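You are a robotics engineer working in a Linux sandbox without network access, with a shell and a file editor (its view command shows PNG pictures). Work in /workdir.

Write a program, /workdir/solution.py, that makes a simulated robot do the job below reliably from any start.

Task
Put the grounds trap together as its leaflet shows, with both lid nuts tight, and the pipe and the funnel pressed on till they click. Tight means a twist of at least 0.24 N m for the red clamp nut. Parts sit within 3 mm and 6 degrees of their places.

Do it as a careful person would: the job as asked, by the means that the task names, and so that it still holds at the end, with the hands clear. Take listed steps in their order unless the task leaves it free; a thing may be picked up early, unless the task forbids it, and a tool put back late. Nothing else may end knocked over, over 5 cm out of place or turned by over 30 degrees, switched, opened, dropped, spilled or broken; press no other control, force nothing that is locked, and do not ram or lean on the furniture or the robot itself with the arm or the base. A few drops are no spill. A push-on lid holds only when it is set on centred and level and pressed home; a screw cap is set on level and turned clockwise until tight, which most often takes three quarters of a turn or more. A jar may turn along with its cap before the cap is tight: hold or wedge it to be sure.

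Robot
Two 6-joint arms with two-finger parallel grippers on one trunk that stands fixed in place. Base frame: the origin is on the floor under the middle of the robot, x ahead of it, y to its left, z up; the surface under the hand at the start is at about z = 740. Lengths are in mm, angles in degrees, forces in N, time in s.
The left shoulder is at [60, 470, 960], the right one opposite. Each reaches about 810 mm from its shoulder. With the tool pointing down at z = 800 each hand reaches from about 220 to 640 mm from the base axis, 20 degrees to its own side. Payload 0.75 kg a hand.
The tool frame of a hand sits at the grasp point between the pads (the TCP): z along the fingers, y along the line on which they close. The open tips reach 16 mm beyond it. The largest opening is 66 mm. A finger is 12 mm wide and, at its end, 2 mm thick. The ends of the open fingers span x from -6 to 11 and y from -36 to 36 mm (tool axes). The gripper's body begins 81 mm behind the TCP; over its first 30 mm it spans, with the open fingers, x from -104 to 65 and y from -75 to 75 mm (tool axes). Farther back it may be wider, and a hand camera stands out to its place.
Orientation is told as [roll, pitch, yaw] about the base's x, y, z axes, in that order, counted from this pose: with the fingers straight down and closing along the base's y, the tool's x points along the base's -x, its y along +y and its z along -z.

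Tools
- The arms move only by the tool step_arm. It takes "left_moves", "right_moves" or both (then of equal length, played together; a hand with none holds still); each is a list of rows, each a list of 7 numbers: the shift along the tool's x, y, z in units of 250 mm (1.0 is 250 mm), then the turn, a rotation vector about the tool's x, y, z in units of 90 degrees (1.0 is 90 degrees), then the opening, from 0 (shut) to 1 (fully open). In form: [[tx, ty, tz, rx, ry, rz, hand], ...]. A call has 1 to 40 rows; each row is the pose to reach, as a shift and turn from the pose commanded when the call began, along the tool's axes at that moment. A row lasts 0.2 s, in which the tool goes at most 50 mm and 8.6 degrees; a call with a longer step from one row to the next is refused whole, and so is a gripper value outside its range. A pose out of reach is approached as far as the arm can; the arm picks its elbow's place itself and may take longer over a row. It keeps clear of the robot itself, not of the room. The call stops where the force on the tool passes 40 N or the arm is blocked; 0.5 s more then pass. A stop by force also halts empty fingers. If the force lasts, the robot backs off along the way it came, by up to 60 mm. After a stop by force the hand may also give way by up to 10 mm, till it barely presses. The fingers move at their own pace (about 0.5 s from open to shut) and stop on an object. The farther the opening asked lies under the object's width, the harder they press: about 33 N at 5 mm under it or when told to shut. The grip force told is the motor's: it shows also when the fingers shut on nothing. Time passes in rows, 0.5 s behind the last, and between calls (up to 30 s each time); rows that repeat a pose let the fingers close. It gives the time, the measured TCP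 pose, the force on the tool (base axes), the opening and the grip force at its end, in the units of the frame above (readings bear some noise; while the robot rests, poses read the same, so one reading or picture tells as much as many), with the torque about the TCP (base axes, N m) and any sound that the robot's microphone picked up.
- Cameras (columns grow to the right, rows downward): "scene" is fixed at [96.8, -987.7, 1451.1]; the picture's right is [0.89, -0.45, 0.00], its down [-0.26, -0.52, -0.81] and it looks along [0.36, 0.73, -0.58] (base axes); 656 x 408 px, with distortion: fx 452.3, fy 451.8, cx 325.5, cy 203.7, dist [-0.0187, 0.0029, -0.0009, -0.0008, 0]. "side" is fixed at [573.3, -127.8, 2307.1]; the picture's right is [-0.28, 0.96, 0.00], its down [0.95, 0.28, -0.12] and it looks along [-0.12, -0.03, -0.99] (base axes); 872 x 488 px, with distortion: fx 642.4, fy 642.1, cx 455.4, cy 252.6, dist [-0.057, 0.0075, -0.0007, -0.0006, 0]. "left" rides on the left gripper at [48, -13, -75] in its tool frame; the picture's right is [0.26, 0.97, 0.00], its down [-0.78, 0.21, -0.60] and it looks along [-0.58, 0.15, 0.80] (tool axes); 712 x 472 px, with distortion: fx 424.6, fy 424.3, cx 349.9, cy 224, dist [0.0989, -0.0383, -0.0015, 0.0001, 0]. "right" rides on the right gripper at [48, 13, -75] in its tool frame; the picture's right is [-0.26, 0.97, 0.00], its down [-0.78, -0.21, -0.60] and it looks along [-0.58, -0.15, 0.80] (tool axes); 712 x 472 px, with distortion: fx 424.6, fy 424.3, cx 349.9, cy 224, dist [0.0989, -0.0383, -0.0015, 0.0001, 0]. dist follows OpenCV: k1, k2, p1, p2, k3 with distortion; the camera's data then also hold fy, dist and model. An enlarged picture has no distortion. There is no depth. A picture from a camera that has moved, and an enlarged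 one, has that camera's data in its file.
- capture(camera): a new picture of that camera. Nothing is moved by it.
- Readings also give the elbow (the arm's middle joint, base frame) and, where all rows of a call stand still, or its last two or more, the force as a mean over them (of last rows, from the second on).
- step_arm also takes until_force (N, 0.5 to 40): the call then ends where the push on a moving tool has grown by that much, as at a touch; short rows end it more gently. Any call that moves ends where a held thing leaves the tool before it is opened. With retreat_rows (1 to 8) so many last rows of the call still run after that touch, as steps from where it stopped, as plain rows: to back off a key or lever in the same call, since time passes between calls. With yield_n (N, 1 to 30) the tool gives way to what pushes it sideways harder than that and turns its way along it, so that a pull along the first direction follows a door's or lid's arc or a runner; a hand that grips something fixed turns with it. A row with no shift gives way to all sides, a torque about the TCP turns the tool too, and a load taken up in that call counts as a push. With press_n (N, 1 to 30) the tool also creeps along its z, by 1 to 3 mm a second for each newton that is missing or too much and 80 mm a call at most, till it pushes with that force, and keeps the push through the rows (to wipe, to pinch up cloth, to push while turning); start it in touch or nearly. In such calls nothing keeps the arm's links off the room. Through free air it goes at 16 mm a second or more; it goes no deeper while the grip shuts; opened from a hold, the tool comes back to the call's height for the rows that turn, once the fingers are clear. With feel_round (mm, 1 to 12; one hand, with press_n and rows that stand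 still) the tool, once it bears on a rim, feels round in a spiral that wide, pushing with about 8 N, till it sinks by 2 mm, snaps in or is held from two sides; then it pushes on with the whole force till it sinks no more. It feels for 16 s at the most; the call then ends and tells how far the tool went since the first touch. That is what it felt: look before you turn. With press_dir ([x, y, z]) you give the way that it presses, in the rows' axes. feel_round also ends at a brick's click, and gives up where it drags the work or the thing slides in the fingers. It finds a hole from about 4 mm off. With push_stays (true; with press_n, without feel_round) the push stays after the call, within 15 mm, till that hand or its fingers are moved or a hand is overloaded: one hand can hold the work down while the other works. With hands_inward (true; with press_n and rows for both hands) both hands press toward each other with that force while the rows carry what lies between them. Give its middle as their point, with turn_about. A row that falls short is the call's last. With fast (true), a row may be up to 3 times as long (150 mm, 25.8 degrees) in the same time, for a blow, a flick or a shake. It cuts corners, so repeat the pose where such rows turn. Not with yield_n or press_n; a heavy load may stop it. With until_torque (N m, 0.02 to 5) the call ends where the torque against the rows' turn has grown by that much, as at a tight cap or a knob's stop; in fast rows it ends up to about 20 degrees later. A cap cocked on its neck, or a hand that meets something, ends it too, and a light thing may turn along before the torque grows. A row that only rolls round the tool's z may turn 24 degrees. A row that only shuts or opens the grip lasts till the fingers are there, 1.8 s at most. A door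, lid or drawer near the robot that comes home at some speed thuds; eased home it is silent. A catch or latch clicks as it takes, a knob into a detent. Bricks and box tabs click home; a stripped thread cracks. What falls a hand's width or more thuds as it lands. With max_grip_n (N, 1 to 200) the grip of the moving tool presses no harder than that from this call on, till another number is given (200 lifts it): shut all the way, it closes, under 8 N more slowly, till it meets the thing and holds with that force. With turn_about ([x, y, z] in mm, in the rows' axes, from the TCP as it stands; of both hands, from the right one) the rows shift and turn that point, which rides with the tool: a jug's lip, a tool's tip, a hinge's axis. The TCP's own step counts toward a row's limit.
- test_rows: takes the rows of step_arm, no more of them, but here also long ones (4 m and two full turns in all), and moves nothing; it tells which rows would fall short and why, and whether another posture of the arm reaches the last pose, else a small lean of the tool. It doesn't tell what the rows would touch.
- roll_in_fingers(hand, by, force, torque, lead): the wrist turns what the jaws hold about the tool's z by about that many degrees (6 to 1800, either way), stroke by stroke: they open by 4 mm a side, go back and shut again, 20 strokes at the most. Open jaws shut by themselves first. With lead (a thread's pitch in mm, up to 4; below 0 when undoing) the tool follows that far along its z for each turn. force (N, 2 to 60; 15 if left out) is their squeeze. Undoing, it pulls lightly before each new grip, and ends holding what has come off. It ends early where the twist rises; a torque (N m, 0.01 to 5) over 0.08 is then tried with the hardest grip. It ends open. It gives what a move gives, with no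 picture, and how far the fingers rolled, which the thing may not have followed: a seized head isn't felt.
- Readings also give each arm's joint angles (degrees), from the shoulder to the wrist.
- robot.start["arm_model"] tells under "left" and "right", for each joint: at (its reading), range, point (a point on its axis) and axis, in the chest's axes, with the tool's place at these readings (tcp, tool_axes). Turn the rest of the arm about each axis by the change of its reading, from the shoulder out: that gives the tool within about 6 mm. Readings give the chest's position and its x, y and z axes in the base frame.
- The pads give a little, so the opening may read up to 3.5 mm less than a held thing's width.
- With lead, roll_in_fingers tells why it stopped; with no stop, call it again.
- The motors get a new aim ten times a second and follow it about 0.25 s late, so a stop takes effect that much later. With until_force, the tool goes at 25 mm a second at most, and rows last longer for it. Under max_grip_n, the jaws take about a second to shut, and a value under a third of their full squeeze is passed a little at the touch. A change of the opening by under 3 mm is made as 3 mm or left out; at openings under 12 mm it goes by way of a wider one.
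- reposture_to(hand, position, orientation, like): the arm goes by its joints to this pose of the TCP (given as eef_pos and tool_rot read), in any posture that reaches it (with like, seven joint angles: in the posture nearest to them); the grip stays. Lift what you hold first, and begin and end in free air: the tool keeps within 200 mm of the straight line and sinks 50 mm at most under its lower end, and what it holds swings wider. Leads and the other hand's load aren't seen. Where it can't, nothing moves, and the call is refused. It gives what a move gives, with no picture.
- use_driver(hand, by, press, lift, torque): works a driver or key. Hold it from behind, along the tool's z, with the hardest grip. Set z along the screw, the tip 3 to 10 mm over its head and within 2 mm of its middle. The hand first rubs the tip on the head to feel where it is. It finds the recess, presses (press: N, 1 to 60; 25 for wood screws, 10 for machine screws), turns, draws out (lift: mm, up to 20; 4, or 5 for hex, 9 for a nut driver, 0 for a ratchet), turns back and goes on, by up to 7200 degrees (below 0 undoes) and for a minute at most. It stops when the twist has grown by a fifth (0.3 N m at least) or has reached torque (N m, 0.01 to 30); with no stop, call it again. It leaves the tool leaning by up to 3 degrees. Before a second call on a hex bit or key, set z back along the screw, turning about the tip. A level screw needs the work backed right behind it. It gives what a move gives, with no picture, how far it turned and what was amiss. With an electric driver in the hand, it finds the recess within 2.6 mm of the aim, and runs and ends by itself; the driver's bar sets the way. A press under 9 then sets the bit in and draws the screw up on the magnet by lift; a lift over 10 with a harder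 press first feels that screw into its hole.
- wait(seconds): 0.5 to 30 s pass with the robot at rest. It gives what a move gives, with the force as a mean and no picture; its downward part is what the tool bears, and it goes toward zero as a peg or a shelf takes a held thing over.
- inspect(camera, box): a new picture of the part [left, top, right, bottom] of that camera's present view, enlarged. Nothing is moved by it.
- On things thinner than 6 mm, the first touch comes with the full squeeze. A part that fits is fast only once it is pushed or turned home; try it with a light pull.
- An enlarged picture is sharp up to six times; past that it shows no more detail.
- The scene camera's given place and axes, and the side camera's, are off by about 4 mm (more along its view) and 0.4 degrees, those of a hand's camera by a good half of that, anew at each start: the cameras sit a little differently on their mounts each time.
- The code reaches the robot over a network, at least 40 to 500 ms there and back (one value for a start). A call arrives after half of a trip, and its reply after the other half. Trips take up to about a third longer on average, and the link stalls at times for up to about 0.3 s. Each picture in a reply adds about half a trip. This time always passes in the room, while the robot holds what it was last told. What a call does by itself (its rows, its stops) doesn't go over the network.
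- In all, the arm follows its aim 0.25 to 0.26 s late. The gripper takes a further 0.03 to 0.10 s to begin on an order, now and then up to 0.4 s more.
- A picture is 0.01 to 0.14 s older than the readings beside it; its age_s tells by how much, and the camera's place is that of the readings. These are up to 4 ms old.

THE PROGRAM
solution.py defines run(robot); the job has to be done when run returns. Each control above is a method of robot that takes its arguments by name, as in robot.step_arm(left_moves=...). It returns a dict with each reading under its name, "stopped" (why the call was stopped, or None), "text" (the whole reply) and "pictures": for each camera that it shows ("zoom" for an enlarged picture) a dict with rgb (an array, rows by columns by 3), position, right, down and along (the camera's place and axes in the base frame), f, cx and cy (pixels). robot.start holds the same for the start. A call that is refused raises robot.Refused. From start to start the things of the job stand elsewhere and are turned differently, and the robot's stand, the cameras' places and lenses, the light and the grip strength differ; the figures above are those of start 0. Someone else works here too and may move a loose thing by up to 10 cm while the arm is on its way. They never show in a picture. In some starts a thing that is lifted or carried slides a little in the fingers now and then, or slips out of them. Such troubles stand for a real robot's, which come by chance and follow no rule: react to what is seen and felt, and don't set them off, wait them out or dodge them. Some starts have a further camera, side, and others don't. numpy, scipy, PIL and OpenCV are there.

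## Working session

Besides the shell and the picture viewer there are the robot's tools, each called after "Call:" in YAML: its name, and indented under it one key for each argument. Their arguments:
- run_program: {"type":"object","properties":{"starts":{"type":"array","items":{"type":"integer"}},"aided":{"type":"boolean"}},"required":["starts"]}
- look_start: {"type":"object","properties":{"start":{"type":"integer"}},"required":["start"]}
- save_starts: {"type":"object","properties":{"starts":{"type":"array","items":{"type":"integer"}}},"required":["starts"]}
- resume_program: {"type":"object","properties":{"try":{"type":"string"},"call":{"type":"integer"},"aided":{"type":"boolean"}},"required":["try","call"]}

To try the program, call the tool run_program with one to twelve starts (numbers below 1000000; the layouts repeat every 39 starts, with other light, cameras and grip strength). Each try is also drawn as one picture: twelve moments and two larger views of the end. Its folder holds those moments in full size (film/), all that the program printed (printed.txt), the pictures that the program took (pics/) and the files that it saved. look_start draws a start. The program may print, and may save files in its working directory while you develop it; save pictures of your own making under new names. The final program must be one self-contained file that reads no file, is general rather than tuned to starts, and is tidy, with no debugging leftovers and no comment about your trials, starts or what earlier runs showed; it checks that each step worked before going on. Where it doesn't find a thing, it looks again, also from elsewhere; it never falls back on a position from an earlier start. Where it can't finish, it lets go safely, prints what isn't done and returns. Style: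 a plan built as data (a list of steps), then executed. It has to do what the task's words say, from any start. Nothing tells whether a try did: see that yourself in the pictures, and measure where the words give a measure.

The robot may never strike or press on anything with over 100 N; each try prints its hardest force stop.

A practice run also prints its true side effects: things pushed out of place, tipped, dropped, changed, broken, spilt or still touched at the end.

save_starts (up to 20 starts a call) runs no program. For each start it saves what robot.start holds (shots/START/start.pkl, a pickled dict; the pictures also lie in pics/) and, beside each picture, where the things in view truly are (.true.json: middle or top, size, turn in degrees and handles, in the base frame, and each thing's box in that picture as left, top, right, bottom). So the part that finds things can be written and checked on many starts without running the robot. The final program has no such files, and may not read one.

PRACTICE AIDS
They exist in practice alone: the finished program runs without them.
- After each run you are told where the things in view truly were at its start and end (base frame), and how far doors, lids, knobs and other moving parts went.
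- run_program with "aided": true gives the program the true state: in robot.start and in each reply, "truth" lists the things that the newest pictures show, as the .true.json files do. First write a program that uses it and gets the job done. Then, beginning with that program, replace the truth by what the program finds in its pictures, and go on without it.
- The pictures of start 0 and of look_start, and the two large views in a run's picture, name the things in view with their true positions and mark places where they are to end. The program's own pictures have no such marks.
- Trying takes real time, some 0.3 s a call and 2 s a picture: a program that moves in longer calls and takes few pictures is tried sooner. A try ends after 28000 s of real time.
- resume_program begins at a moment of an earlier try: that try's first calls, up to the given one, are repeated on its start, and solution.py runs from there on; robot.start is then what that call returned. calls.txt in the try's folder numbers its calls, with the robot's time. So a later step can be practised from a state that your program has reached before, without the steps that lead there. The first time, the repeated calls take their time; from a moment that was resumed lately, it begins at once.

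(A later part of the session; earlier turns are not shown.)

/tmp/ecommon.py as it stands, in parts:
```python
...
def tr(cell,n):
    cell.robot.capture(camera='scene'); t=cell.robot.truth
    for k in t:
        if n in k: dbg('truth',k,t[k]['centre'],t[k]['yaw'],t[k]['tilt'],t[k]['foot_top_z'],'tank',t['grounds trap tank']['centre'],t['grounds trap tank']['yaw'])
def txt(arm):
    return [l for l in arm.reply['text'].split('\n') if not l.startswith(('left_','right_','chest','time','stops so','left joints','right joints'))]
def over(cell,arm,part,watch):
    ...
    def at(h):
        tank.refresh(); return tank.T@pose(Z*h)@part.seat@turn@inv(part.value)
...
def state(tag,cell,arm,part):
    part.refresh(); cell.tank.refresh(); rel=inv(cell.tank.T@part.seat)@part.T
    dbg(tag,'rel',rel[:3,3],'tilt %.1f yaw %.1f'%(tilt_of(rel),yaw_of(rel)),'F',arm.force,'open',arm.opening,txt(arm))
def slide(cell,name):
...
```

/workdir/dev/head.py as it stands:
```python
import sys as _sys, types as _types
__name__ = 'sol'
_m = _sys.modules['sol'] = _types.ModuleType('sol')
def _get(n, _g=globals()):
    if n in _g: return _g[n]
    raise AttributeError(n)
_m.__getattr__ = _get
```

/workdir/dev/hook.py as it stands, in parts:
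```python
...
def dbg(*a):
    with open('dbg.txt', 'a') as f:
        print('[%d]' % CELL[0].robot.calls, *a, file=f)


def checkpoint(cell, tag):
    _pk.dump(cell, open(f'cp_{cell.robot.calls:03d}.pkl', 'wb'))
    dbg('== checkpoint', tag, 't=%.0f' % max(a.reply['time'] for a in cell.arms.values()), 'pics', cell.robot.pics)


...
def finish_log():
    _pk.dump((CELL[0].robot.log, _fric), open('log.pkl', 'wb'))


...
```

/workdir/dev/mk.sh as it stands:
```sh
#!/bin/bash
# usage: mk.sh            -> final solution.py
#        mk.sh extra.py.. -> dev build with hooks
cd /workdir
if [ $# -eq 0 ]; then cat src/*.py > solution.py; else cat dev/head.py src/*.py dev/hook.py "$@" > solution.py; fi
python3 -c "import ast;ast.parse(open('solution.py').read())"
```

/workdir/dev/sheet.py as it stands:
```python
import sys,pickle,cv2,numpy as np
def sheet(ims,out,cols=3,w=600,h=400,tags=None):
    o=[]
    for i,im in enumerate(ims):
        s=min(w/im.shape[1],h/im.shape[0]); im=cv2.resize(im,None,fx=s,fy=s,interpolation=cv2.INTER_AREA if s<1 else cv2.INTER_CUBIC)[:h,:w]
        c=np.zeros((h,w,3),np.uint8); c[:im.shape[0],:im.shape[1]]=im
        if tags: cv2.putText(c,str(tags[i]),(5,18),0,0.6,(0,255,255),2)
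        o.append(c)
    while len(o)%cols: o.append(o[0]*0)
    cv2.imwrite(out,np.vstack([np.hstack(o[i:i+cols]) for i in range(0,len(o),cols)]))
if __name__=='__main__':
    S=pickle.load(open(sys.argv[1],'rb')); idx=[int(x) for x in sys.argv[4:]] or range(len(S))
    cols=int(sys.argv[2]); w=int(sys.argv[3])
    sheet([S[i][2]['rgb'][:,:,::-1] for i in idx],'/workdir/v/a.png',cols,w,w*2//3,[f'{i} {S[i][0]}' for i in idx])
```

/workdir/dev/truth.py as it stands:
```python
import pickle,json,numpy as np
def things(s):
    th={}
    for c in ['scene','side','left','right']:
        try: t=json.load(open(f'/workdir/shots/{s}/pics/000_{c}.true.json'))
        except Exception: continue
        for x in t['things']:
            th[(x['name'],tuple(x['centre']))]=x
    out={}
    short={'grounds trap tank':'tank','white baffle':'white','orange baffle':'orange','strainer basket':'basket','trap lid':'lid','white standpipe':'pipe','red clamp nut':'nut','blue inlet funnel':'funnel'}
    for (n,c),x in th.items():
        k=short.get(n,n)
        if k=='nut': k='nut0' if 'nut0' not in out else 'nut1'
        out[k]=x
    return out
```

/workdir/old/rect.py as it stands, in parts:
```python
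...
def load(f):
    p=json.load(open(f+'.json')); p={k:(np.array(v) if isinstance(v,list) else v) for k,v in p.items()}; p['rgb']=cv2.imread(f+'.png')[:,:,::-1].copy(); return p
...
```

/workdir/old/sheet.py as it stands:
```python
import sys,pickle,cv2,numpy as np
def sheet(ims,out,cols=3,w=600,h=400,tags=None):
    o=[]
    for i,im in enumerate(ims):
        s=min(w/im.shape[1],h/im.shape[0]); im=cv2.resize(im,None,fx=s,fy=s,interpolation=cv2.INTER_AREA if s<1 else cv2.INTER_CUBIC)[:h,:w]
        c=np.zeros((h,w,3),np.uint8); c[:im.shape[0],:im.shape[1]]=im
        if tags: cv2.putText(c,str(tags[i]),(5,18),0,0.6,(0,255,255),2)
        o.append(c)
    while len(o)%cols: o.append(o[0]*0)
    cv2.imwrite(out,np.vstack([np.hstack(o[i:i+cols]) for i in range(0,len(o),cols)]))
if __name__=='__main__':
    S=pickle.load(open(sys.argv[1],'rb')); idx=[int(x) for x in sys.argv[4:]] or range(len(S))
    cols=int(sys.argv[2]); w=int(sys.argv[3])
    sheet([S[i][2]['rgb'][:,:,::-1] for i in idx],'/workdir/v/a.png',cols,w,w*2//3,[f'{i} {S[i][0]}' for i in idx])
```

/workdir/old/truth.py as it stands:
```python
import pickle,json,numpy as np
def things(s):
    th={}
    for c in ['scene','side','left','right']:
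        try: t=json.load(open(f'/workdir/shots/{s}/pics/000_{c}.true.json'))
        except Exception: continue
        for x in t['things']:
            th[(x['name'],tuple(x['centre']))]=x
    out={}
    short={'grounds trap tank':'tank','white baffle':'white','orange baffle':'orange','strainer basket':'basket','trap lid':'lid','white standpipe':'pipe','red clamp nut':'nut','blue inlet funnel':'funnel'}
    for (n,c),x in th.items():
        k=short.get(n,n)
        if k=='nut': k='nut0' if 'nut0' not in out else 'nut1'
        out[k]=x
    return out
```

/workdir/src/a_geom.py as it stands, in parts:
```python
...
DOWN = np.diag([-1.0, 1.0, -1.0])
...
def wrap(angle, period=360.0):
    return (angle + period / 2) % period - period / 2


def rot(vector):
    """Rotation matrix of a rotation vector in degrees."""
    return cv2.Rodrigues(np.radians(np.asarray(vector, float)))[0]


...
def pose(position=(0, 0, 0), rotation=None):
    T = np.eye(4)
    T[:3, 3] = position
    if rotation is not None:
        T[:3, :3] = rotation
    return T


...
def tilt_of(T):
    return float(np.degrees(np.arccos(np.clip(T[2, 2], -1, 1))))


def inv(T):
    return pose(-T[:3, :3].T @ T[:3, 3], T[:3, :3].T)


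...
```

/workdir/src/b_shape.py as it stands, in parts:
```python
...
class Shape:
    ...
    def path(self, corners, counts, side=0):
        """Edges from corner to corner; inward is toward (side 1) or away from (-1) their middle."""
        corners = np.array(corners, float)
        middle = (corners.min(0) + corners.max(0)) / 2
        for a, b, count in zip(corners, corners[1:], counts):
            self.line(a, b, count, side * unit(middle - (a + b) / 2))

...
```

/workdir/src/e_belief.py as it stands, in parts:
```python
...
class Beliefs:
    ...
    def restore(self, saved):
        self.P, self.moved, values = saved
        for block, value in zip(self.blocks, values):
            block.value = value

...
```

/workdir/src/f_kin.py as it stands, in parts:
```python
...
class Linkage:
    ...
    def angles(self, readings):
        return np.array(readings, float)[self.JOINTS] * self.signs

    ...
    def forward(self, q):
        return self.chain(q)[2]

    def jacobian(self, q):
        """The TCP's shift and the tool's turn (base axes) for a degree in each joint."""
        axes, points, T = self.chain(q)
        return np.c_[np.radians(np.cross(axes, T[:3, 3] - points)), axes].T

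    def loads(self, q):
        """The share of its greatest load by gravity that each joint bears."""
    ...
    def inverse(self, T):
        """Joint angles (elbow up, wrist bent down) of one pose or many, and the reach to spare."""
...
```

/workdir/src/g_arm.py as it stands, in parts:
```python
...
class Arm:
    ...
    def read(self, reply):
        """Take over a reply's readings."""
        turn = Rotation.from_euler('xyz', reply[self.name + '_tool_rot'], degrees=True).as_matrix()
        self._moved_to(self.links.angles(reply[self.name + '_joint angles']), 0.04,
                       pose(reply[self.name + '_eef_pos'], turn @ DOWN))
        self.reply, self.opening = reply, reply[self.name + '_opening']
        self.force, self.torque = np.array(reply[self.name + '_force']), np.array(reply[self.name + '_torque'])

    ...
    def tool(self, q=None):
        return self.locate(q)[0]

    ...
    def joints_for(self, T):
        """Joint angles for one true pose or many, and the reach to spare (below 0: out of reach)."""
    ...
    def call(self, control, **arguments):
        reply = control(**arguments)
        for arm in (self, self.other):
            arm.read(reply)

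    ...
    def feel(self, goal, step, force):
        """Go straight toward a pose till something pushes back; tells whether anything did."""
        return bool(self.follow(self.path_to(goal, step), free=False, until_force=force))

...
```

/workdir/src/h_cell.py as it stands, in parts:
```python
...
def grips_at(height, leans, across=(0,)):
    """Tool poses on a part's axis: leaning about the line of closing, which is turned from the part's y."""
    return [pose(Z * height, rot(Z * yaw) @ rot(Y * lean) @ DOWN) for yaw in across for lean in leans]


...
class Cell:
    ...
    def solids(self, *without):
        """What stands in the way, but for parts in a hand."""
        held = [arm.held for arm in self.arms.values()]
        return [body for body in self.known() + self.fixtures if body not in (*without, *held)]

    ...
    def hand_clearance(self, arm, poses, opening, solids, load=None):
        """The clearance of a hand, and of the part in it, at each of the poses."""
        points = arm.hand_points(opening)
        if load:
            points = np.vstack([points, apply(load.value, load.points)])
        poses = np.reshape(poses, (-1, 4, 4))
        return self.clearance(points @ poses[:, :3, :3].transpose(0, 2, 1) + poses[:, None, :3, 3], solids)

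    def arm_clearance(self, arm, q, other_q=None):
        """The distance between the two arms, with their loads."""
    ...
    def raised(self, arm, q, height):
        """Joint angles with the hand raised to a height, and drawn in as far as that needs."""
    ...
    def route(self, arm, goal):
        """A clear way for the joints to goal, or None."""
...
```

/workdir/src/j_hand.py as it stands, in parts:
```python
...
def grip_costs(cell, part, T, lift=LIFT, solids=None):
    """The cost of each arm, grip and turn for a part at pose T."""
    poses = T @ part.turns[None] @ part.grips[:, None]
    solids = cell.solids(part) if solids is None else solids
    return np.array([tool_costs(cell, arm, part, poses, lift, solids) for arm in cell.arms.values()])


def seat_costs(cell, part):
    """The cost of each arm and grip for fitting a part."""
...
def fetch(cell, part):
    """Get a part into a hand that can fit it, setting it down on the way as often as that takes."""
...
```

View /workdir/v/a.png

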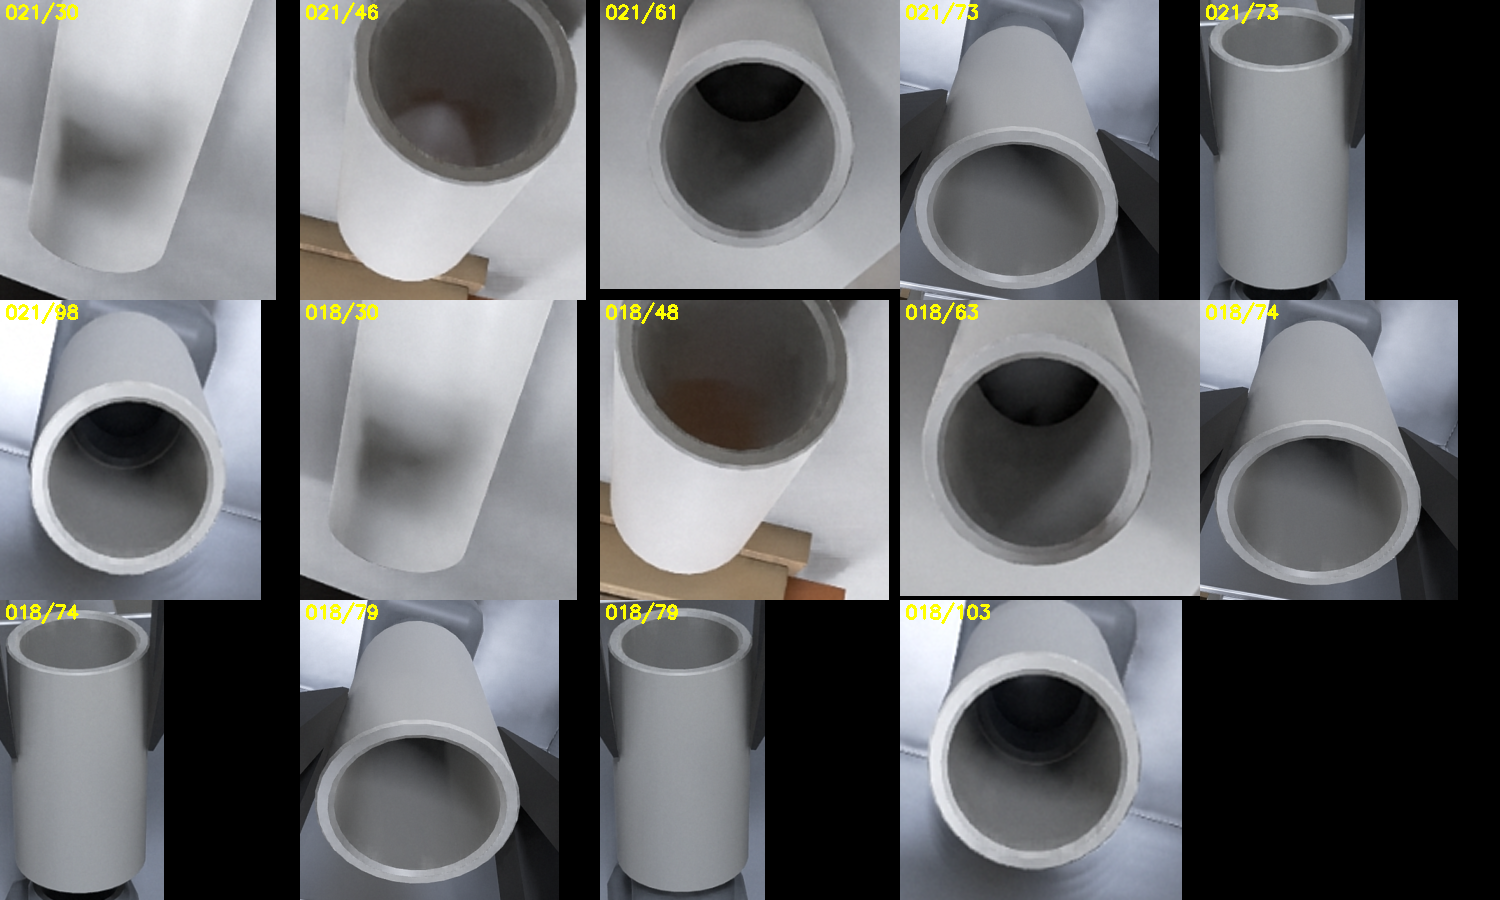

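```bash
cd /workdir
python3 - <<'E'
import sys; sys.path.insert(0,'/workdir/dev')
from truth import things
print([(int(things(s)['pipe']['yaw']),things(s)['pipe']['tilt']) for s in range(39) if 'pipe' in things(s)])
E
cat /tmp/ecommon.py > /tmp/e8.py && cat >> /tmp/e8.py <<'E'

def heard(arm): return txt(arm)
def run(robot):
    cell=restore(robot,'/workdir/runs/020_start2/cp_221.pkl'); tank=cell.tank
    try:
        lid=cell.parts['lid']; lid.grips=np.array(grips_at(29,(0,-10,10,-20,20,-30,30,-40,40),(0,180)))
        dbg(seat_costs(cell,lid),grip_costs(cell,lid,lid.T).min(2))
        slide(cell,'lid')
        for n in ('second nut',):
            part=cell.parts[n]; arm=fetch(cell,part); checkpoint(cell,'holding '+n); at=over(cell,arm,part,True)
            state('hover',cell,arm,part); checkpoint(cell,'hover')
            arm.feel(at(8),1,6); state('feel',cell,arm,part); tr(cell,'nut')
            for k in range(5):
                arm.call(cell.robot.roll_in_fingers,hand=arm.name,by=720,force=15,torque=0.35,lead=1.5); state('roll',cell,arm,part); dbg(arm.torque,arm.reply[arm.name+'_joint angles']); tr(cell,'nut')
    finally: finish_log()
E
dev/mk.sh /tmp/e8.py
```

```text
[(41, 90), (-78, 90), (101, 90), (-83, 90), (-5, 90), (-151, 90), (57, 90), (-41, 90), (-19, 90), (157, 90), (62, 90), (-148, 90), (121, 90), (6, 90), (-147, 90), (-157, 90), (48, 90), (-167, 90), (34, 90), (-107, 90), (-102, 90), (-159, 90), (-124, 90), (-47, 90), (-77, 90), (111, 90), (35, 90), (150, 90), (-117, 90), (-157, 90), (-14, 90), (-117, 90), (4, 90), (125, 90), (150, 90), (-123, 90), (41, 90), (-61, 90), (-143, 90)]
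```

Call:
resume_program:
  try: "020_start2"
  call: 221
  aided: true

```text
start 2: the program crashed; ended at 587 s after 28 calls; force stops 0; side effects: trap lid is still touched; picture: runs/022_start2/film.png
truly, at the start (base frame, mm): grounds trap tank middle [438.0, 85.0, 813.0], turned 95.0 degrees; white baffle middle [470.0, 297.0, 811.0], turned -90.0 degrees; orange baffle middle [470.0, 354.0, 811.0], turned -90.0 degrees; strainer basket middle [321.0, 461.0, 780.0], turned -92.0 degrees; trap lid middle [398.0, -271.0, 758.0], turned 9.0 degrees; white standpipe middle [254.0, 65.0, 759.0], turned 101.0 degrees; red clamp nut middle [237.0, -54.0, 748.0], turned -29.0 degrees; red clamp nut middle [294.0, 168.0, 748.0], turned -50.0 degrees; blue inlet funnel middle [264.0, 274.0, 765.0], turned 59.0 degrees
truly, at the end (base frame, mm): grounds trap tank middle [439.0, 85.0, 813.0], turned 95.0 degrees; white baffle middle [439.0, 71.0, 806.0], turned 95.0 degrees; orange baffle middle [435.0, 134.0, 807.0], turned -85.0 degrees; strainer basket middle [447.0, 1.0, 820.0], turned -85.0 degrees; trap lid middle [416.0, -280.0, 797.0], turned 90.0 degrees; white standpipe middle [430.0, 183.0, 819.0], turned 173.0 degrees; red clamp nut middle [237.0, -54.0, 748.0], turned -29.0 degrees; red clamp nut middle [294.0, 168.0, 748.0], turned -50.0 degrees; blue inlet funnel middle [264.0, 274.0, 765.0], turned 59.0 degrees; fuse carton middle [340.0, -560.0, 749.0], turned -6.0 degrees; valve seat carton middle [460.0, -580.0, 748.0], turned 2.0 degrees; trap leaflet middle [753.0, -205.0, 873.0], turned -93.0 degrees; brown mailer left inner wall middle [358.0, -681.0, 741.0], turned to 0.0 degrees (shut 90.0, open 0.0); brown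 mailer left wall top middle [358.0, -715.0, 741.0], turned to 0.0 degrees (shut 90.0, open 0.0)
truly, parts that move: brown mailer left inner wall turns from 90 (shut) to 0 (open) degrees: 0 at the start, 0 to 0 on the way, 0 at the end; brown mailer left wall top turns from 90 (shut) to 0 (open) degrees: 0 at the start, 0 to 0 on the way, 0 at the end; brown mailer left outer wall turns from 90 (shut) to 0 (open) degrees: -0 at the start, -0 to -0 on the way, -0 at the end; brown mailer left back ear turns from 90 (shut) to 0 (open) degrees: 0 at the start, 0 to 0 on the way, 0 at the end
Traceback (most recent call last):
  File "solution.py", line 1749, in run
    slide(cell,'lid')
    ~~~~~^^^^^^^^^^^^
  File "solution.py", line 1735, in slide
    part=cell.parts[name]; arm=fetch(cell,part); checkpoint(cell,'holding '+name); at=over(cell,arm,part,True)
                                                                                      ~~~~^^^^^^^^^^^^^^^^^^^^
  File "solution.py", line 1717, in over
    cell.travel(arm,arm.joints_for(at(max(part.entry+25,RIM+20-part.seat[2,3])))[0])
    ~~~~~~~~~~~^^^^^^^^^^^^^^^^^^^^^^^^^^^^^^^^^^^^^^^^^^^^^^^^^^^^^^^^^^^^^^^^^^^^^
  File "solution.py", line 1306, in travel
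    raise Trouble(f'no clear way for the {arm.name} arm')
sol.Trouble: no clear way for the right arm
```

```bash
cd /workdir && cut -c1-230 runs/022_start2/dbg.txt; python3 - <<'E'
import cv2
im=cv2.imread('/workdir/runs/022_start2/film.png'); cv2.imwrite('/workdir/v/a.png',im[400:])
E
```

```text
[221] restored left [0.1 0.1 0.1] 0.0
[221] restored right [0. 0. 0.] 0.0
[221] [[ 4.9  inf  4.6  inf  5.3  inf  6.1  inf  6.8  4.5  4.6  inf  5.3  inf  6.3  inf  7.6  inf]
 [ inf  inf  inf  inf  inf  inf  inf 10.   inf  inf  inf  inf  inf  inf  inf  inf  inf  9.6]] [[inf inf inf inf inf inf inf inf inf inf inf inf inf inf inf inf inf inf]
 [2.4 3.8 3.5 9.7 4.5 inf 5.9 inf inf 2.7 4.2 3.6 5.7 7.7 7.2 inf inf inf]]
[223] look 0.3s lid 0.81(766) d1.9/0.2
[227] grasp lid right 0 0 miss [-0.6 -0.  -1.2 -0.   0.1 -0. ] F [-0.9  0.  -1.8] cost 4.831830879770221
[228] shut 13.7 F [-1.  -0.8  1.1] moved [-0.3  0.3 -1.  -0.1  0.   0.1]
[229] lifted 13.7 F [ 1.9  1.4 -3.5]
[233] put down True [ 0.9  0.9  0.2  0.2 -0.3  0.1] F [-0.4  0.   3.3]
[241] look 0.3s lid 0.72(759) d0.9/0.4
[245] grasp lid right 17 0 miss [ 1.   0.3  0.5 -0.1 -0.3 -0.3] F [-2.   0.6  1.2] cost 15.659056590914117
[246] shut 13.7 F [-0.4  1.6  0. ] moved [ 1.1  0.4  0.8 -0.  -0.4 -0.3]
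[247] lifted 13.7 F [-1.5 -0.2 -3.4]
[247] == checkpoint holding lid t=576 pics 43
```

View /workdir/v/a.png

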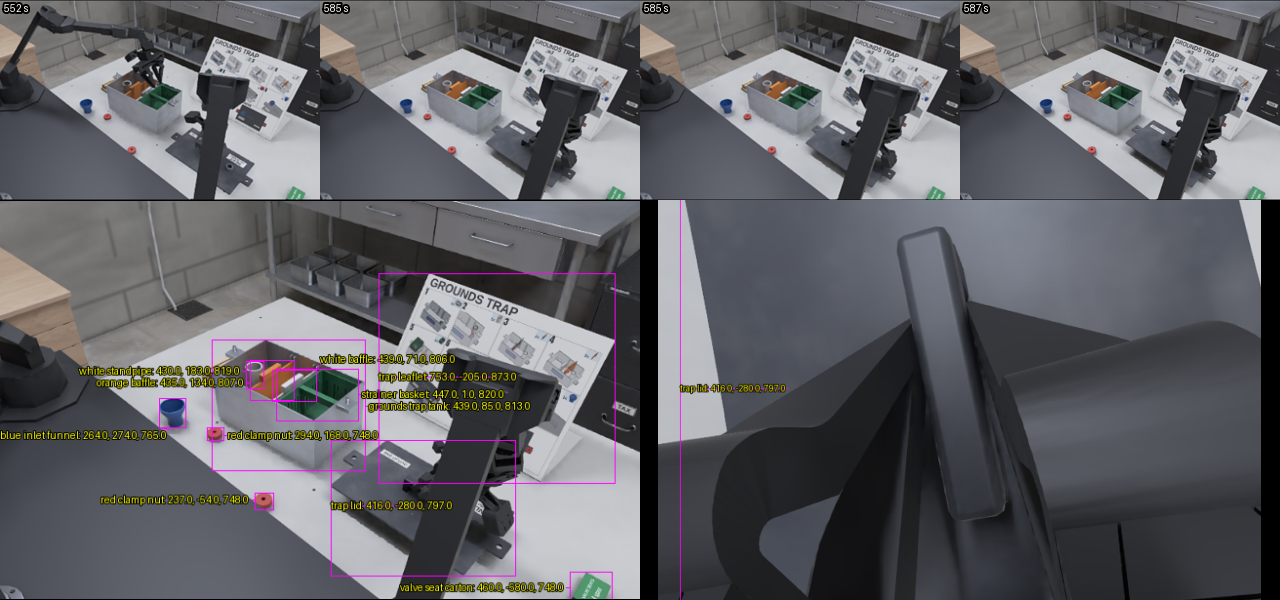

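```bash
cd /workdir && python3 - <<'E'
exec(open('/workdir/dev/lib.py').read())
import collections
cell=pickle.load(open('/workdir/runs/022_start2/cp_247.pkl','rb')); arm=cell.arms['right']; part=arm.held; tank=cell.tank
for h in (0,17.5,30,42.5):
    T=tank.T@pose(Z*h)@part.seat@inv(part.value); q,sp=arm.joints_for(T)
    print(h,q,sp,cell.hand_clearance(arm,[T],13,cell.solids(),part),cell.arm_clearance(arm,q),cell.arm_clearance(arm,q,arm.other.parked),cell.route(arm,q) is not None)
print(arm.links.upper,arm.links.fore,arm.links.hand,arm.links.shoulder)
names=collections.defaultdict(list)
for s in range(40):
    for k,t in things(s).items():
        if k not in('tank','white','orange','basket','lid','pipe','nut0','nut1','funnel'): names[k].append((s,*map(int,t['centre'])))
for k,v in names.items(): print(k,v[:6])
E
```

```text
0 [ 47.54  55.53  39.97  33.25  59.38 121.2 ] 14.877463579781761 [0.3] -74.17654895246717 321.6742705332753 False
17.5 [ 47.55  55.07  37.51  32.39  61.84 122.99] 11.876703825120444 [5.1] -82.91070872026998 318.13762385614575 False
30 [ 47.55  54.97  35.31  31.78  63.79 124.35] 9.426574031181076 [17.53] -94.2576223088183 316.07163694981284 False
42.5 [ 47.55  55.13  32.62  31.18  65.96 125.79] 6.7243703463714155 [28.59] -101.37896706566112 314.3961881232143 False
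305.88040146436316 300.01294972050795 199.71684956457733 [  60. -470.  960.]
fuse carton [(5, 390, -810, 749)]
trap leaflet [(8, 670, -95, 873), (9, 746, -148, 873), (12, 693, -229, 873), (15, 717, -266, 873), (18, 744, -290, 873), (23, 712, 9, 873)]
```

```bash
cd /workdir && python3 - <<'E'
exec(open('/workdir/dev/lib.py').read())
cell=pickle.load(open('/workdir/runs/022_start2/cp_247.pkl','rb')); arm=cell.arms['right']; part=arm.held; tank=cell.tank
arm.other.q=arm.other.parked*1.0
goal=arm.joints_for(tank.T@pose(Z*42.5)@part.seat@inv(part.value))[0]; print(arm.q,goal)
for height in (940,1030):
    stops=[arm.q,cell.raised(arm,arm.q,height),cell.raised(arm,goal,height),goal]; print(np.array(stops))
    path=np.vstack([np.linspace(a,b,6) for a,b in zip(stops,stops[1:])])
    P=np.array([arm.tool(q) for q in path]); print(cell.hand_clearance(arm,P,13,cell.solids(),part).round(), [round(tilt_of(T@part.value)) for T in P])
# stiffness fit
rows=[]
for run in ('018','020','021'):
    log,_=pickle.load(open(glob.glob(f'/workdir/runs/{run}*/log.pkl')[0],'rb')); L=cell.arms['left'].links; cmd=None; prev=None
    for n,name,kw,r in log:
        if 'left_eef_pos' not in r: continue
        q=L.angles(r['left_joint angles']); tau=np.degrees(L.jacobian(q)[:3].T@np.array(r['left_force']))/1000+L.jacobian(q)[3:].T@np.array(r['left_torque'])
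        if name=='reposture_to' and kw['hand']=='left': cmd=pose(kw['position'],Rotation.from_euler('xyz',kw['orientation'],degrees=True).as_matrix()@DOWN)
        elif name=='step_arm' and 'left_moves' in kw and cmd is not None:
            m=np.array(kw['left_moves'][-1]); cmd=cmd@pose(m[:3]*250,rot(m[3:6]*90))
            if r['stopped'] or 'press_n' in kw: cmd=L.forward(q)
        if cmd is not None and name=='step_arm' and 'left_moves' in kw and not r['stopped'] and 'press_n' not in kw:
            d=wrap(L.inverse(cmd)[0]-q)
            if run!='020' and 80<n<99 and abs(r['left_force'][2])>2: print(run,n,d,tau)
E
```

```text
[ 10.03  24.91 119.17  60.41  45.79  51.81] [ 47.55  55.13  32.62  31.18  65.96 125.79]
[[ 10.03  24.91 119.17  60.41  45.79  51.81]
 [ 10.05   7.66 113.17  46.46  59.96  74.95]
 [ 47.55  55.13  32.62  31.18  65.96 125.79]
 [ 47.55  55.13  32.62  31.18  65.96 125.79]]
[40. 40. 29. 21. 30. 40. 40. 34. 22. 14. 27. 29. 29. 29. 29. 29. 29. 29.] [1, 1, 1, 1, 1, 1, 1, 1, 2, 2, 1, 0, 0, 0, 0, 0, 0, 0]
[[ 10.03  24.91 119.17  60.41  45.79  51.81]
 [ 10.07   1.27 102.89  41.46  72.06  87.47]
 [ 47.14  45.55  33.59  29.82  73.59 130.  ]
 [ 47.55  55.13  32.62  31.18  65.96 125.79]]
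[40. 31. 15. 40. 40. 40. 40. 40. 40. 40. 40. 40. 40. 40. 40. 40. 40. 29.] [1, 2, 3, 3, 2, 1, 1, 1, 2, 2, 1, 0, 0, 0, 0, 0, 0, 0]
018 87 [-0.05 -0.14  0.17  0.04 -0.37  0.31] [-0.34 -0.87 -0.58 -0.21  0.06 -0.03]
018 88 [-0.05  0.    0.24 -0.03 -0.59 -0.12] [ 0.26 -1.14 -0.92  0.19 -0.08  0.03]
018 89 [-0.08  0.14  0.32  0.04 -0.61 -0.12] [ 0.44 -3.4  -1.65  0.07  0.44  0.08]
018 90 [ 0.05  0.29  0.29 -0.13 -0.62 -0.12] [ 0.23 -3.53 -1.68 -0.04  0.46  0.  ]
018 91 [ 0.05  0.53  0.36 -0.13 -0.73 -0.02] [ 0.   -4.2  -1.67 -0.2   0.77 -0.06]
018 92 [ 0.05  0.78  0.23 -0.23 -0.65  0.08] [-0.45 -5.41 -2.58 -0.33  0.61 -0.03]
018 93 [-0.05  0.92  0.2  -0.39 -0.76  0.08] [ 0.29 -4.57 -1.54  0.01  0.97  0.07]
018 94 [-0.05  1.07  0.27 -0.29 -0.87  0.18] [ 0.76 -5.98 -1.62  0.19  1.48  0.05]
018 95 [-0.05  1.32  0.13 -0.13 -0.89  0.41] [ 0.26 -7.02 -1.77  0.03  1.79  0.  ]
018 96 [-0.05  1.47  0.2  -0.03 -1.    0.31] [-0.22 -7.44 -1.34 -0.12  2.25  0.02]
018 97 [-0.19  1.61  0.16  0.13 -1.12  0.09] [ 0.2  -7.96 -1.59 -0.02  2.29 -0.02]
018 98 [-0.19  1.86  0.12  0.13 -1.23  0.09] [-0.13 -8.68 -1.62 -0.15  2.55 -0.01]
```

```bash
cd /workdir && python3 - <<'E'
exec(open('/workdir/dev/lib.py').read())
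cell=pickle.load(open('/workdir/runs/022_start2/cp_247.pkl','rb'))
rows=[]
for run in ('015','016','017','018','020','021'):
    log,_=pickle.load(open(glob.glob(f'/workdir/runs/{run}*/log.pkl')[0],'rb')); L=cell.arms['left'].links; cmd=None
    for n,name,kw,r in log:
        if 'left_eef_pos' not in r: continue
        q=L.angles(r['left_joint angles']); J=L.jacobian(q)
        tau=-(np.degrees(J[:3].T@np.array(r['left_force']))/1000+J[3:].T@np.array(r['left_torque']))
        if name=='reposture_to' and kw['hand']=='left': cmd=pose(kw['position'],Rotation.from_euler('xyz',kw['orientation'],degrees=True).as_matrix()@DOWN)
        elif name=='step_arm' and 'left_moves' in kw and cmd is not None:
            m=np.array(kw['left_moves'][-1]); cmd=cmd@pose(m[:3]*250,rot(m[3:6]*90))
            if r['stopped'] or 'press_n' in kw or 'out of reach' in r['text']: cmd=None
            else:
                d=wrap(L.inverse(cmd)[0]-q)
                if np.abs(d).max()<4: rows.append((d,tau,L.loads(q)))
d,tau,lo=map(np.array,zip(*rows)); print(len(d))
for j in range(6):
    A=np.c_[d[:,j],lo[:,j],np.ones(len(d))]; c=np.linalg.lstsq(A,tau[:,j],rcond=None)[0]
    B=np.c_[tau[:,j],lo[:,j],np.ones(len(d))]; e=np.linalg.lstsq(B,d[:,j],rcond=None)[0]
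    print(j,'Nm/deg',c,'inv',1/e[0],'sd',d[:,j].std().round(2),tau[:,j].std().round(2),(A@c-tau[:,j]).std().round(2))
E
ls runs/010_start0; cut -c1-200 runs/010_start0/printed.txt | head -30
```

```text
calls.txt
film
film.png
log.pkl
pics
printed.txt
solution.py
0 2 1 [0.2 0.9 0.9 1.3 1.2 0.6 0.8 0.5 0.8 0.7 0.7 1.  0.9 1.1 1.6 1.1] drift [0.1 0.2 0.2]
1 2 1 [6.9 1.  1.8 2.1 1.  1.2 1.9 1.1 1.1 1.3 0.8 0.2 1.5 2.6 0.8 1.4] drift [0.1 0.3 0.5]
2 1 1 [2.8 1.  0.5 0.4 1.3 1.2 1.  1.4 2.  0.8 0.9 0.5 1.  0.9 0.8 0.6] drift [ 0.1 -0.1  0.2]
3 0 1 [11.3  8.7  2.4  1.6  2.3  0.6  2.   2.3  1.8  1.6  0.1  1.3  4.   3.8  6.4  8.8] drift [-0.3 -0.5  1.3]
4 2 0 [4.5 2.5 0.6 2.2 2.4 1.8 2.6 2.1 2.  0.5 0.7 0.3 1.  1.5 1.6 1.2] drift [-0.3 -0.8 -0.7]
hover 202.3 None pos [ 260.4 -301.1  779.9] err [ 0.1 -0.9 -0.8 -0.6 -0.   0. ] F [ 0.3 -0.6 -0.9]
0.0 [ 0.2  0.2 -0.1 -0.6  0.2  0.7] [0.3 1.1 0.3 0.4 0.2 0.4]
touch 204.5 stopped in row 8 (right hand): the force on the tool changed by as much as was asked; the commanded pose now lies on the row's line, as far along as the tool got pos [ 262.6 -299.3  757.1]
time: 204.5
left_eef_pos: [239.7, 540.9, 1201.8]
left_tool_r ... .12, -0.03, 0.01]
right_opening: 0.0
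right_grasp_force: 25.4
right_joint angles: [40.4, 16.4, 0.0, 139.7, -0.8, 23.5, 40.9]
right_elbow: [168.0, -378.0, 1231.0]
right joints allow a turn about the tool's z of: [130.0, -210.0]
chest position: [-0.1, 0.4, 960.1]
chest axes: [[1.0, 0.0, 0.0001], [0.0, 1.0, -0.0001], [-0.0001, 0.0001, 1.0]]
stopped in row 8 (right hand): the force on the tool changed by as much as was asked; the commanded pose now lies on the row's line, as far along as the tool got ['stopped', 'text', 'time', 'left_eef_
zero 205.8 None pos [ 262.6 -299.2  757.1] err [  2.3   0.9 -23.6  -0.3  -0.4   0.1] F [-1.5  0.5  0.9]
up20 207.1 None pos [ 259.5 -302.2  770.9] err [-0.8 -2.  -9.8 -1.1  0.4  0.1] F [ 0.4  0.6 -3.4]
up20 208.4 None pos [ 257.7 -303.8  789.7] err [-2.6 -3.7  8.9 -1.4  0.7  0. ] F [-0.7  0.5 -2.6]
up20 209.7 None pos [ 257.7 -303.9  810.2] err [-2.6 -3.8 29.5 -1.4  0.7 -0.2] F [ 0.  -0.3 -2.2]
repost 210.6 None pos [ 261.1 -299.5  801.7] err [ 1.1  0.5  1.7  0.1 -0.2  0.2] F [0.5 0.9 0.9]
ht_force: [0.5, 0.9, 0.9]
right_torque: [-0.05, 0.06, 0.01]
right_opening: 0.0
right_grasp_force: 25.5
right_joint angles: [40.4, 7.0, 0.0, 139.2, -0.1, 33.6, 40.2]
right_elbow: [132.8, -408.0, 1251.2]Traceback (most recent call last):
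  File "<stdin>", line 5, in <module>
IndexError: list index out of range
```

```bash
cd /workdir && cat > /tmp/k.py <<'E'
exec(open('/workdir/dev/lib.py').read())
cell=pickle.load(open('/workdir/runs/022_start2/cp_247.pkl','rb'))
rows=[]
for run in ('014','017','018','020','021'):
    log,_=pickle.load(open(glob.glob(f'/workdir/runs/{run}*/log.pkl')[0],'rb')); L=cell.arms['left'].links; cmd=None
    for n,name,kw,r in log:
        if 'left_eef_pos' not in r: continue
        q=L.angles(r['left_joint angles']); J=L.jacobian(q)
        tau=-(np.degrees(J[:3].T@np.array(r['left_force']))/1000+J[3:].T@np.array(r['left_torque']))
        if name=='reposture_to' and kw['hand']=='left': cmd=pose(kw['position'],Rotation.from_euler('xyz',kw['orientation'],degrees=True).as_matrix()@DOWN)
        elif name=='step_arm' and 'left_moves' in kw and cmd is not None:
            m=np.array(kw['left_moves'][-1]); cmd=cmd@pose(m[:3]*250,rot(m[3:6]*90))
            if r['stopped'] or 'press_n' in kw or 'out of reach' in r['text']: cmd=None
            else:
                d=wrap(L.inverse(cmd)[0]-q)
                if np.abs(d).max()<4: rows.append((d,tau,L.loads(q)))
d,tau,lo=map(np.array,zip(*rows)); print(len(d))
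for j in range(6):
    A=np.c_[d[:,j],lo[:,j],np.ones(len(d))]; c=np.linalg.lstsq(A,tau[:,j],rcond=None)[0]
    B=np.c_[tau[:,j],lo[:,j],np.ones(len(d))]; e=np.linalg.lstsq(B,d[:,j],rcond=None)[0]
    print(j,'Nm/deg',c,'inv',1/e[0],'sd',d[:,j].std().round(2),tau[:,j].std().round(2),(A@c-tau[:,j]).std().round(2))
E
python3 /tmp/k.py; grep -n -i -E "drag|pull" runs/*/printed.txt | cut -c1-220 | head -24
```

```text
195
0 Nm/deg [1.   0.   0.01] inv 8.544347315033642 sd 0.13 0.39 0.36
1 Nm/deg [ 0.48 -0.4   0.69] inv 4.342932758148728 sd 0.54 0.74 0.68
2 Nm/deg [ 0.78 -0.03  0.16] inv 5.989402337802888 sd 0.34 0.73 0.68
3 Nm/deg [0.22 0.09 0.01] inv 4.084720491926302 sd 0.18 0.14 0.13
4 Nm/deg [0.58 0.24 0.  ] inv 7.706054608569395 sd 0.25 0.53 0.5
5 Nm/deg [0.02 0.   0.01] inv 0.6483781722428216 sd 0.2 0.02 0.02
runs/006_start0/printed.txt:4:drag t 32.7 cmd [ 410. -230.  850.] err [ 2.6 -9.2  5.8] [-0.5 -0.2 -0.2] F [-0.1, -8.2, 5.4] T [0.12, 0.28, 0.06] q [33.4, 22.0, 0.0, 100.2, -0.7, 57.8, -60.0] None
runs/006_start0/printed.txt:5:drag t 33.8 cmd [ 410. -220.  850.] err [  2.7 -18.6   5.9] [-1.5  0.4 -0.3] F [-7.0, -17.6, 9.7] T [-0.13, 0.47, 0.09] q [33.8, 22.8, 0.0, 99.0, -1.3, 59.4, -59.3] None
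runs/006_start0/printed.txt:6:drag t 34.9 cmd [ 410. -210.  850.] err [  2.5 -25.    3.6] [-2.3  0.6 -0.2] F [-8.1, -23.2, 10.6] T [-0.2, 0.36, 0.2] q [34.5, 23.6, 0.0, 98.1, -1.8, 60.1, -58.5] None
runs/006_start0/printed.txt:7:drag t 36.0 cmd [ 410. -200.  850.] err [ -1.  -21.8   0.1] [-2.4  1.3 -0.8] F [-12.3, -22.1, 6.6] T [-0.07, 0.36, -0.04] q [36.0, 25.1, 0.0, 96.4, -1.4, 61.0, -56.6] None
runs/006_start0/printed.txt:8:drag t 37.1 cmd [ 410. -190.  850.] err [ -0.2 -23.1  -2.1] [-2.5  1.4 -1.5] F [-10.3, -21.9, 4.5] T [-0.22, 0.31, -0.15] q [36.8, 26.3, 0.0, 94.8, -1.4, 61.5, -55.0] None
runs/006_start0/printed.txt:9:drag t 38.1 cmd [ 410. -180.  850.] err [  1.1 -24.5  -3.4] [-2.5  1.4 -2.2] F [-9.9, -21.6, 4.6] T [-0.04, 0.25, -0.29] q [37.6, 27.5, 0.0, 93.1, -1.3, 62.1, -53.6] None
runs/006_start0/printed.txt:10:drag t 39.2 cmd [ 410. -170.  850.] err [  2.5 -24.   -4.9] [-2.6  1.3 -2.5] F [-7.8, -21.6, 1.1] T [-0.18, 0.17, -0.42] q [38.6, 28.8, 0.0, 91.1, -1.3, 62.8, -52.3] None
runs/006_start0/printed.txt:11:drag t 40.3 cmd [ 410. -160.  850.] err [  3.3 -23.5  -6.4] [-2.7  1.4 -2.5] F [-7.4, -19.4, 0.3] T [-0.19, 0.22, -0.43] q [39.6, 30.3, 0.0, 88.9, -1.3, 63.6, -51.3] None
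runs/006_start0/printed.txt:12:drag t 41.4 cmd [ 410. -150.  850.] err [  3.6 -23.5  -7.4] [-2.7  1.3 -2.5] F [-6.5, -19.8, -0.2] T [-0.2, 0.26, -0.41] q [40.5, 31.4, 0.0, 87.0, -1.3, 64.3, -50.4] None
runs/007_start0/printed.txt:4:drag t 17.7 cmd [ 400. -190.  845.] err [10.1 -0.3  5.5] [ 0.5 -1.3 -0.3] F [14.1, 7.7, 6.8] T [-0.13, 0.34, -0.01] q [38.8, 26.1, 0.0, 94.5, -0.5, 58.1, -54.7] None
runs/007_start0/printed.txt:5:drag t 18.8 cmd [ 390. -190.  845.] err [15.3 -2.4  4.9] [ 0.4 -2.  -0.3] F [18.1, 7.9, 4.5] T [-0.01, 0.12, 0.06] q [39.2, 25.1, 0.0, 96.4, -1.1, 56.7, -54.0] None
runs/007_start0/printed.txt:6:drag t 19.8 cmd [ 380. -190.  845.] err [16.4 -4.3  4.7] [ 0.2 -2.  -0.3] F [20.6, 6.1, 4.6] T [-0.13, 0.14, 0.08] q [39.9, 23.9, 0.0, 98.5, -1.4, 56.0, -53.1] None
runs/007_start0/printed.txt:7:drag t 20.9 cmd [ 370. -190.  845.] err [17.5 -5.9  4.3] [ 0.  -2.1 -0.4] F [20.4, 3.5, 4.5] T [-0.16, 0.25, 0.13] q [40.6, 22.7, 0.0, 100.6, -1.6, 55.1, -52.1] None
runs/007_start0/printed.txt:8:drag t 22.0 cmd [ 360. -190.  845.] err [18.  -7.2  4.2] [-0.2 -2.  -0.8] F [22.3, 5.4, 0.4] T [-0.12, 0.26, 0.09] q [41.3, 21.6, 0.0, 102.5, -1.8, 54.5, -50.9] None
runs/007_start0/printed.txt:9:drag t 23.1 cmd [ 350. -190.  845.] err [18.9 -8.2  4.1] [-0.3 -2.  -0.9] F [20.5, 2.6, 5.0] T [-0.12, 0.22, 0.07] q [42.1, 20.5, 0.0, 104.4, -2.0, 53.9, -50.0] None
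runs/007_start0/printed.txt:10:drag t 24.1 cmd [ 340. -190.  845.] err [19.6 -8.5  3.6] [-0.4 -2.  -1. ] F [21.5, 1.1, 4.8] T [-0.15, 0.1, 0.02] q [43.0, 19.5, 0.0, 106.2, -2.1, 53.3, -48.8] None
runs/007_start0/printed.txt:11:drag t 25.2 cmd [ 330. -190.  845.] err [19.8 -9.2  3.3] [-0.5 -2.  -1.1] F [22.4, 3.1, 1.5] T [-0.12, 0.23, 0.04] q [43.9, 18.4, 0.0, 108.0, -2.3, 52.5, -47.7] None
runs/007_start0/printed.txt:12:drag t 26.3 cmd [ 320. -190.  845.] err [20.3 -9.1  3.3] [-0.5 -2.  -1.1] F [23.8, 3.8, 0.5] T [-0.17, 0.11, 0.04] q [44.9, 17.4, 0.0, 109.6, -2.3, 51.9, -46.6] None
runs/007_start0/printed.txt:13:drag t 27.4 cmd [ 310. -190.  845.] err [ 20.6 -10.    2.9] [-0.5 -2.  -1.1] F [23.0, 2.2, -0.2] T [-0.1, 0.12, 0.0] q [45.9, 16.3, 0.0, 111.5, -2.4, 51.2, -45.5] None
runs/007_start0/printed.txt:14:drag t 28.5 cmd [ 300. -190.  845.] err [21.  -9.6  2.6] [-0.5 -2.1 -1.4] F [23.5, 0.8, 1.1] T [-0.16, 0.12, -0.08] q [47.0, 15.3, 0.0, 113.0, -2.5, 50.7, -44.1] None
runs/007_start0/printed.txt:15:drag t 29.6 cmd [ 290. -190.  845.] err [20.8 -9.1  2.8] [-0.6 -2.  -1.3] F [19.5, -2.4, 4.4] T [-0.08, 0.05, -0.05] q [48.2, 14.5, 0.0, 114.5, -2.6, 50.3, -42.9] None
```

```bash
cd /workdir && python3 - <<'E'
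exec(open('/workdir/dev/lib.py').read())
import re
cell=pickle.load(open('/workdir/runs/022_start2/cp_247.pkl','rb')); L=cell.arms['right'].links
for run in ('006','007'):
  for l in list(open(f'/workdir/runs/{run}_start0/printed.txt'))[::2]:
    if not l.startswith('drag'): continue
    g=[np.array([float(x) for x in re.split('[ ,]+',s.strip())]) for s in re.findall(r'\[([^\]]*)\]',l)]
    cmd,err,rv,F,Tq,q=g[:6]; q=L.angles(q); T=L.forward(q); J=L.jacobian(q)
    d=-np.linalg.solve(J,np.r_[err,rv])
    tau=-(np.degrees(J[:3].T@F)/1000+J[3:].T@Tq)
    print(run,d,tau,(tau/d).round(1))
E
```

```text
006 [ 1.8   1.21 -0.73  1.2  -1.63  0.9 ] [ 4.5   2.   -3.61  1.76 -3.64  0.1 ] [2.5 1.7 5.  1.5 2.2 0.1]
006 [ 1.71  0.76 -1.39  1.37 -1.84  0.24] [ 4.7  -0.02 -6.87  1.68 -4.99 -0.03] [ 2.7 -0.   5.   1.2  2.7 -0.1]
006 [ 2.11  0.4  -1.56  1.25 -1.49 -0.7 ] [ 5.25 -0.58 -6.48  1.68 -4.49 -0.28] [ 2.5 -1.5  4.2  1.3  3.   0.4]
006 [ 2.03 -0.23 -1.11  1.28 -1.48 -1.06] [ 5.16 -2.26 -6.46  1.59 -3.93 -0.42] [2.5 9.8 5.8 1.2 2.7 0.4]
007 [ 1.07 -0.2   1.38  1.12  0.62  0.18] [2.24 3.99 7.86 0.9  3.72 0.06] [  2.1 -20.3   5.7   0.8   5.9   0.3]
007 [ 1.5  -0.2   1.26  1.64  0.54  0.19] [4.32 3.59 7.33 1.84 3.25 0.14] [  2.9 -18.    5.8   1.1   6.    0.7]
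007 [ 1.86 -0.22  1.27  1.92  0.24 -0.14] [4.69 3.7  7.3  1.98 3.12 0.08] [  2.5 -16.5   5.8   1.   13.2  -0.5]
007 [ 2.07 -0.3   1.2   2.18  0.18 -0.33] [5.12 2.39 7.03 2.15 3.35 0.05] [ 2.5 -8.   5.8  1.  18.8 -0.1]
007 [ 2.34 -0.25  1.03  2.27  0.24 -0.16] [5.61 1.74 6.54 2.39 3.28 0.  ] [ 2.4 -7.1  6.3  1.1 13.4 -0. ]
007 [ 2.34 -0.31  1.12  2.44  0.07 -0.5 ] [ 5.92  2.79  5.3   2.53  2.06 -0.05] [ 2.5 -8.9  4.7  1.  30.6  0.1]
```

```bash
cd /workdir && python3 -c "
import cv2,numpy as np
b=cv2.imread('runs/003_start0/pics/006_zoom.png')[::-1,::-1]
c=cv2.resize(b[75:265,105:355],None,fx=5,fy=5,interpolation=cv2.INTER_CUBIC)
cv2.imwrite('v/a.png',c)"
```

```text
(no output)
```

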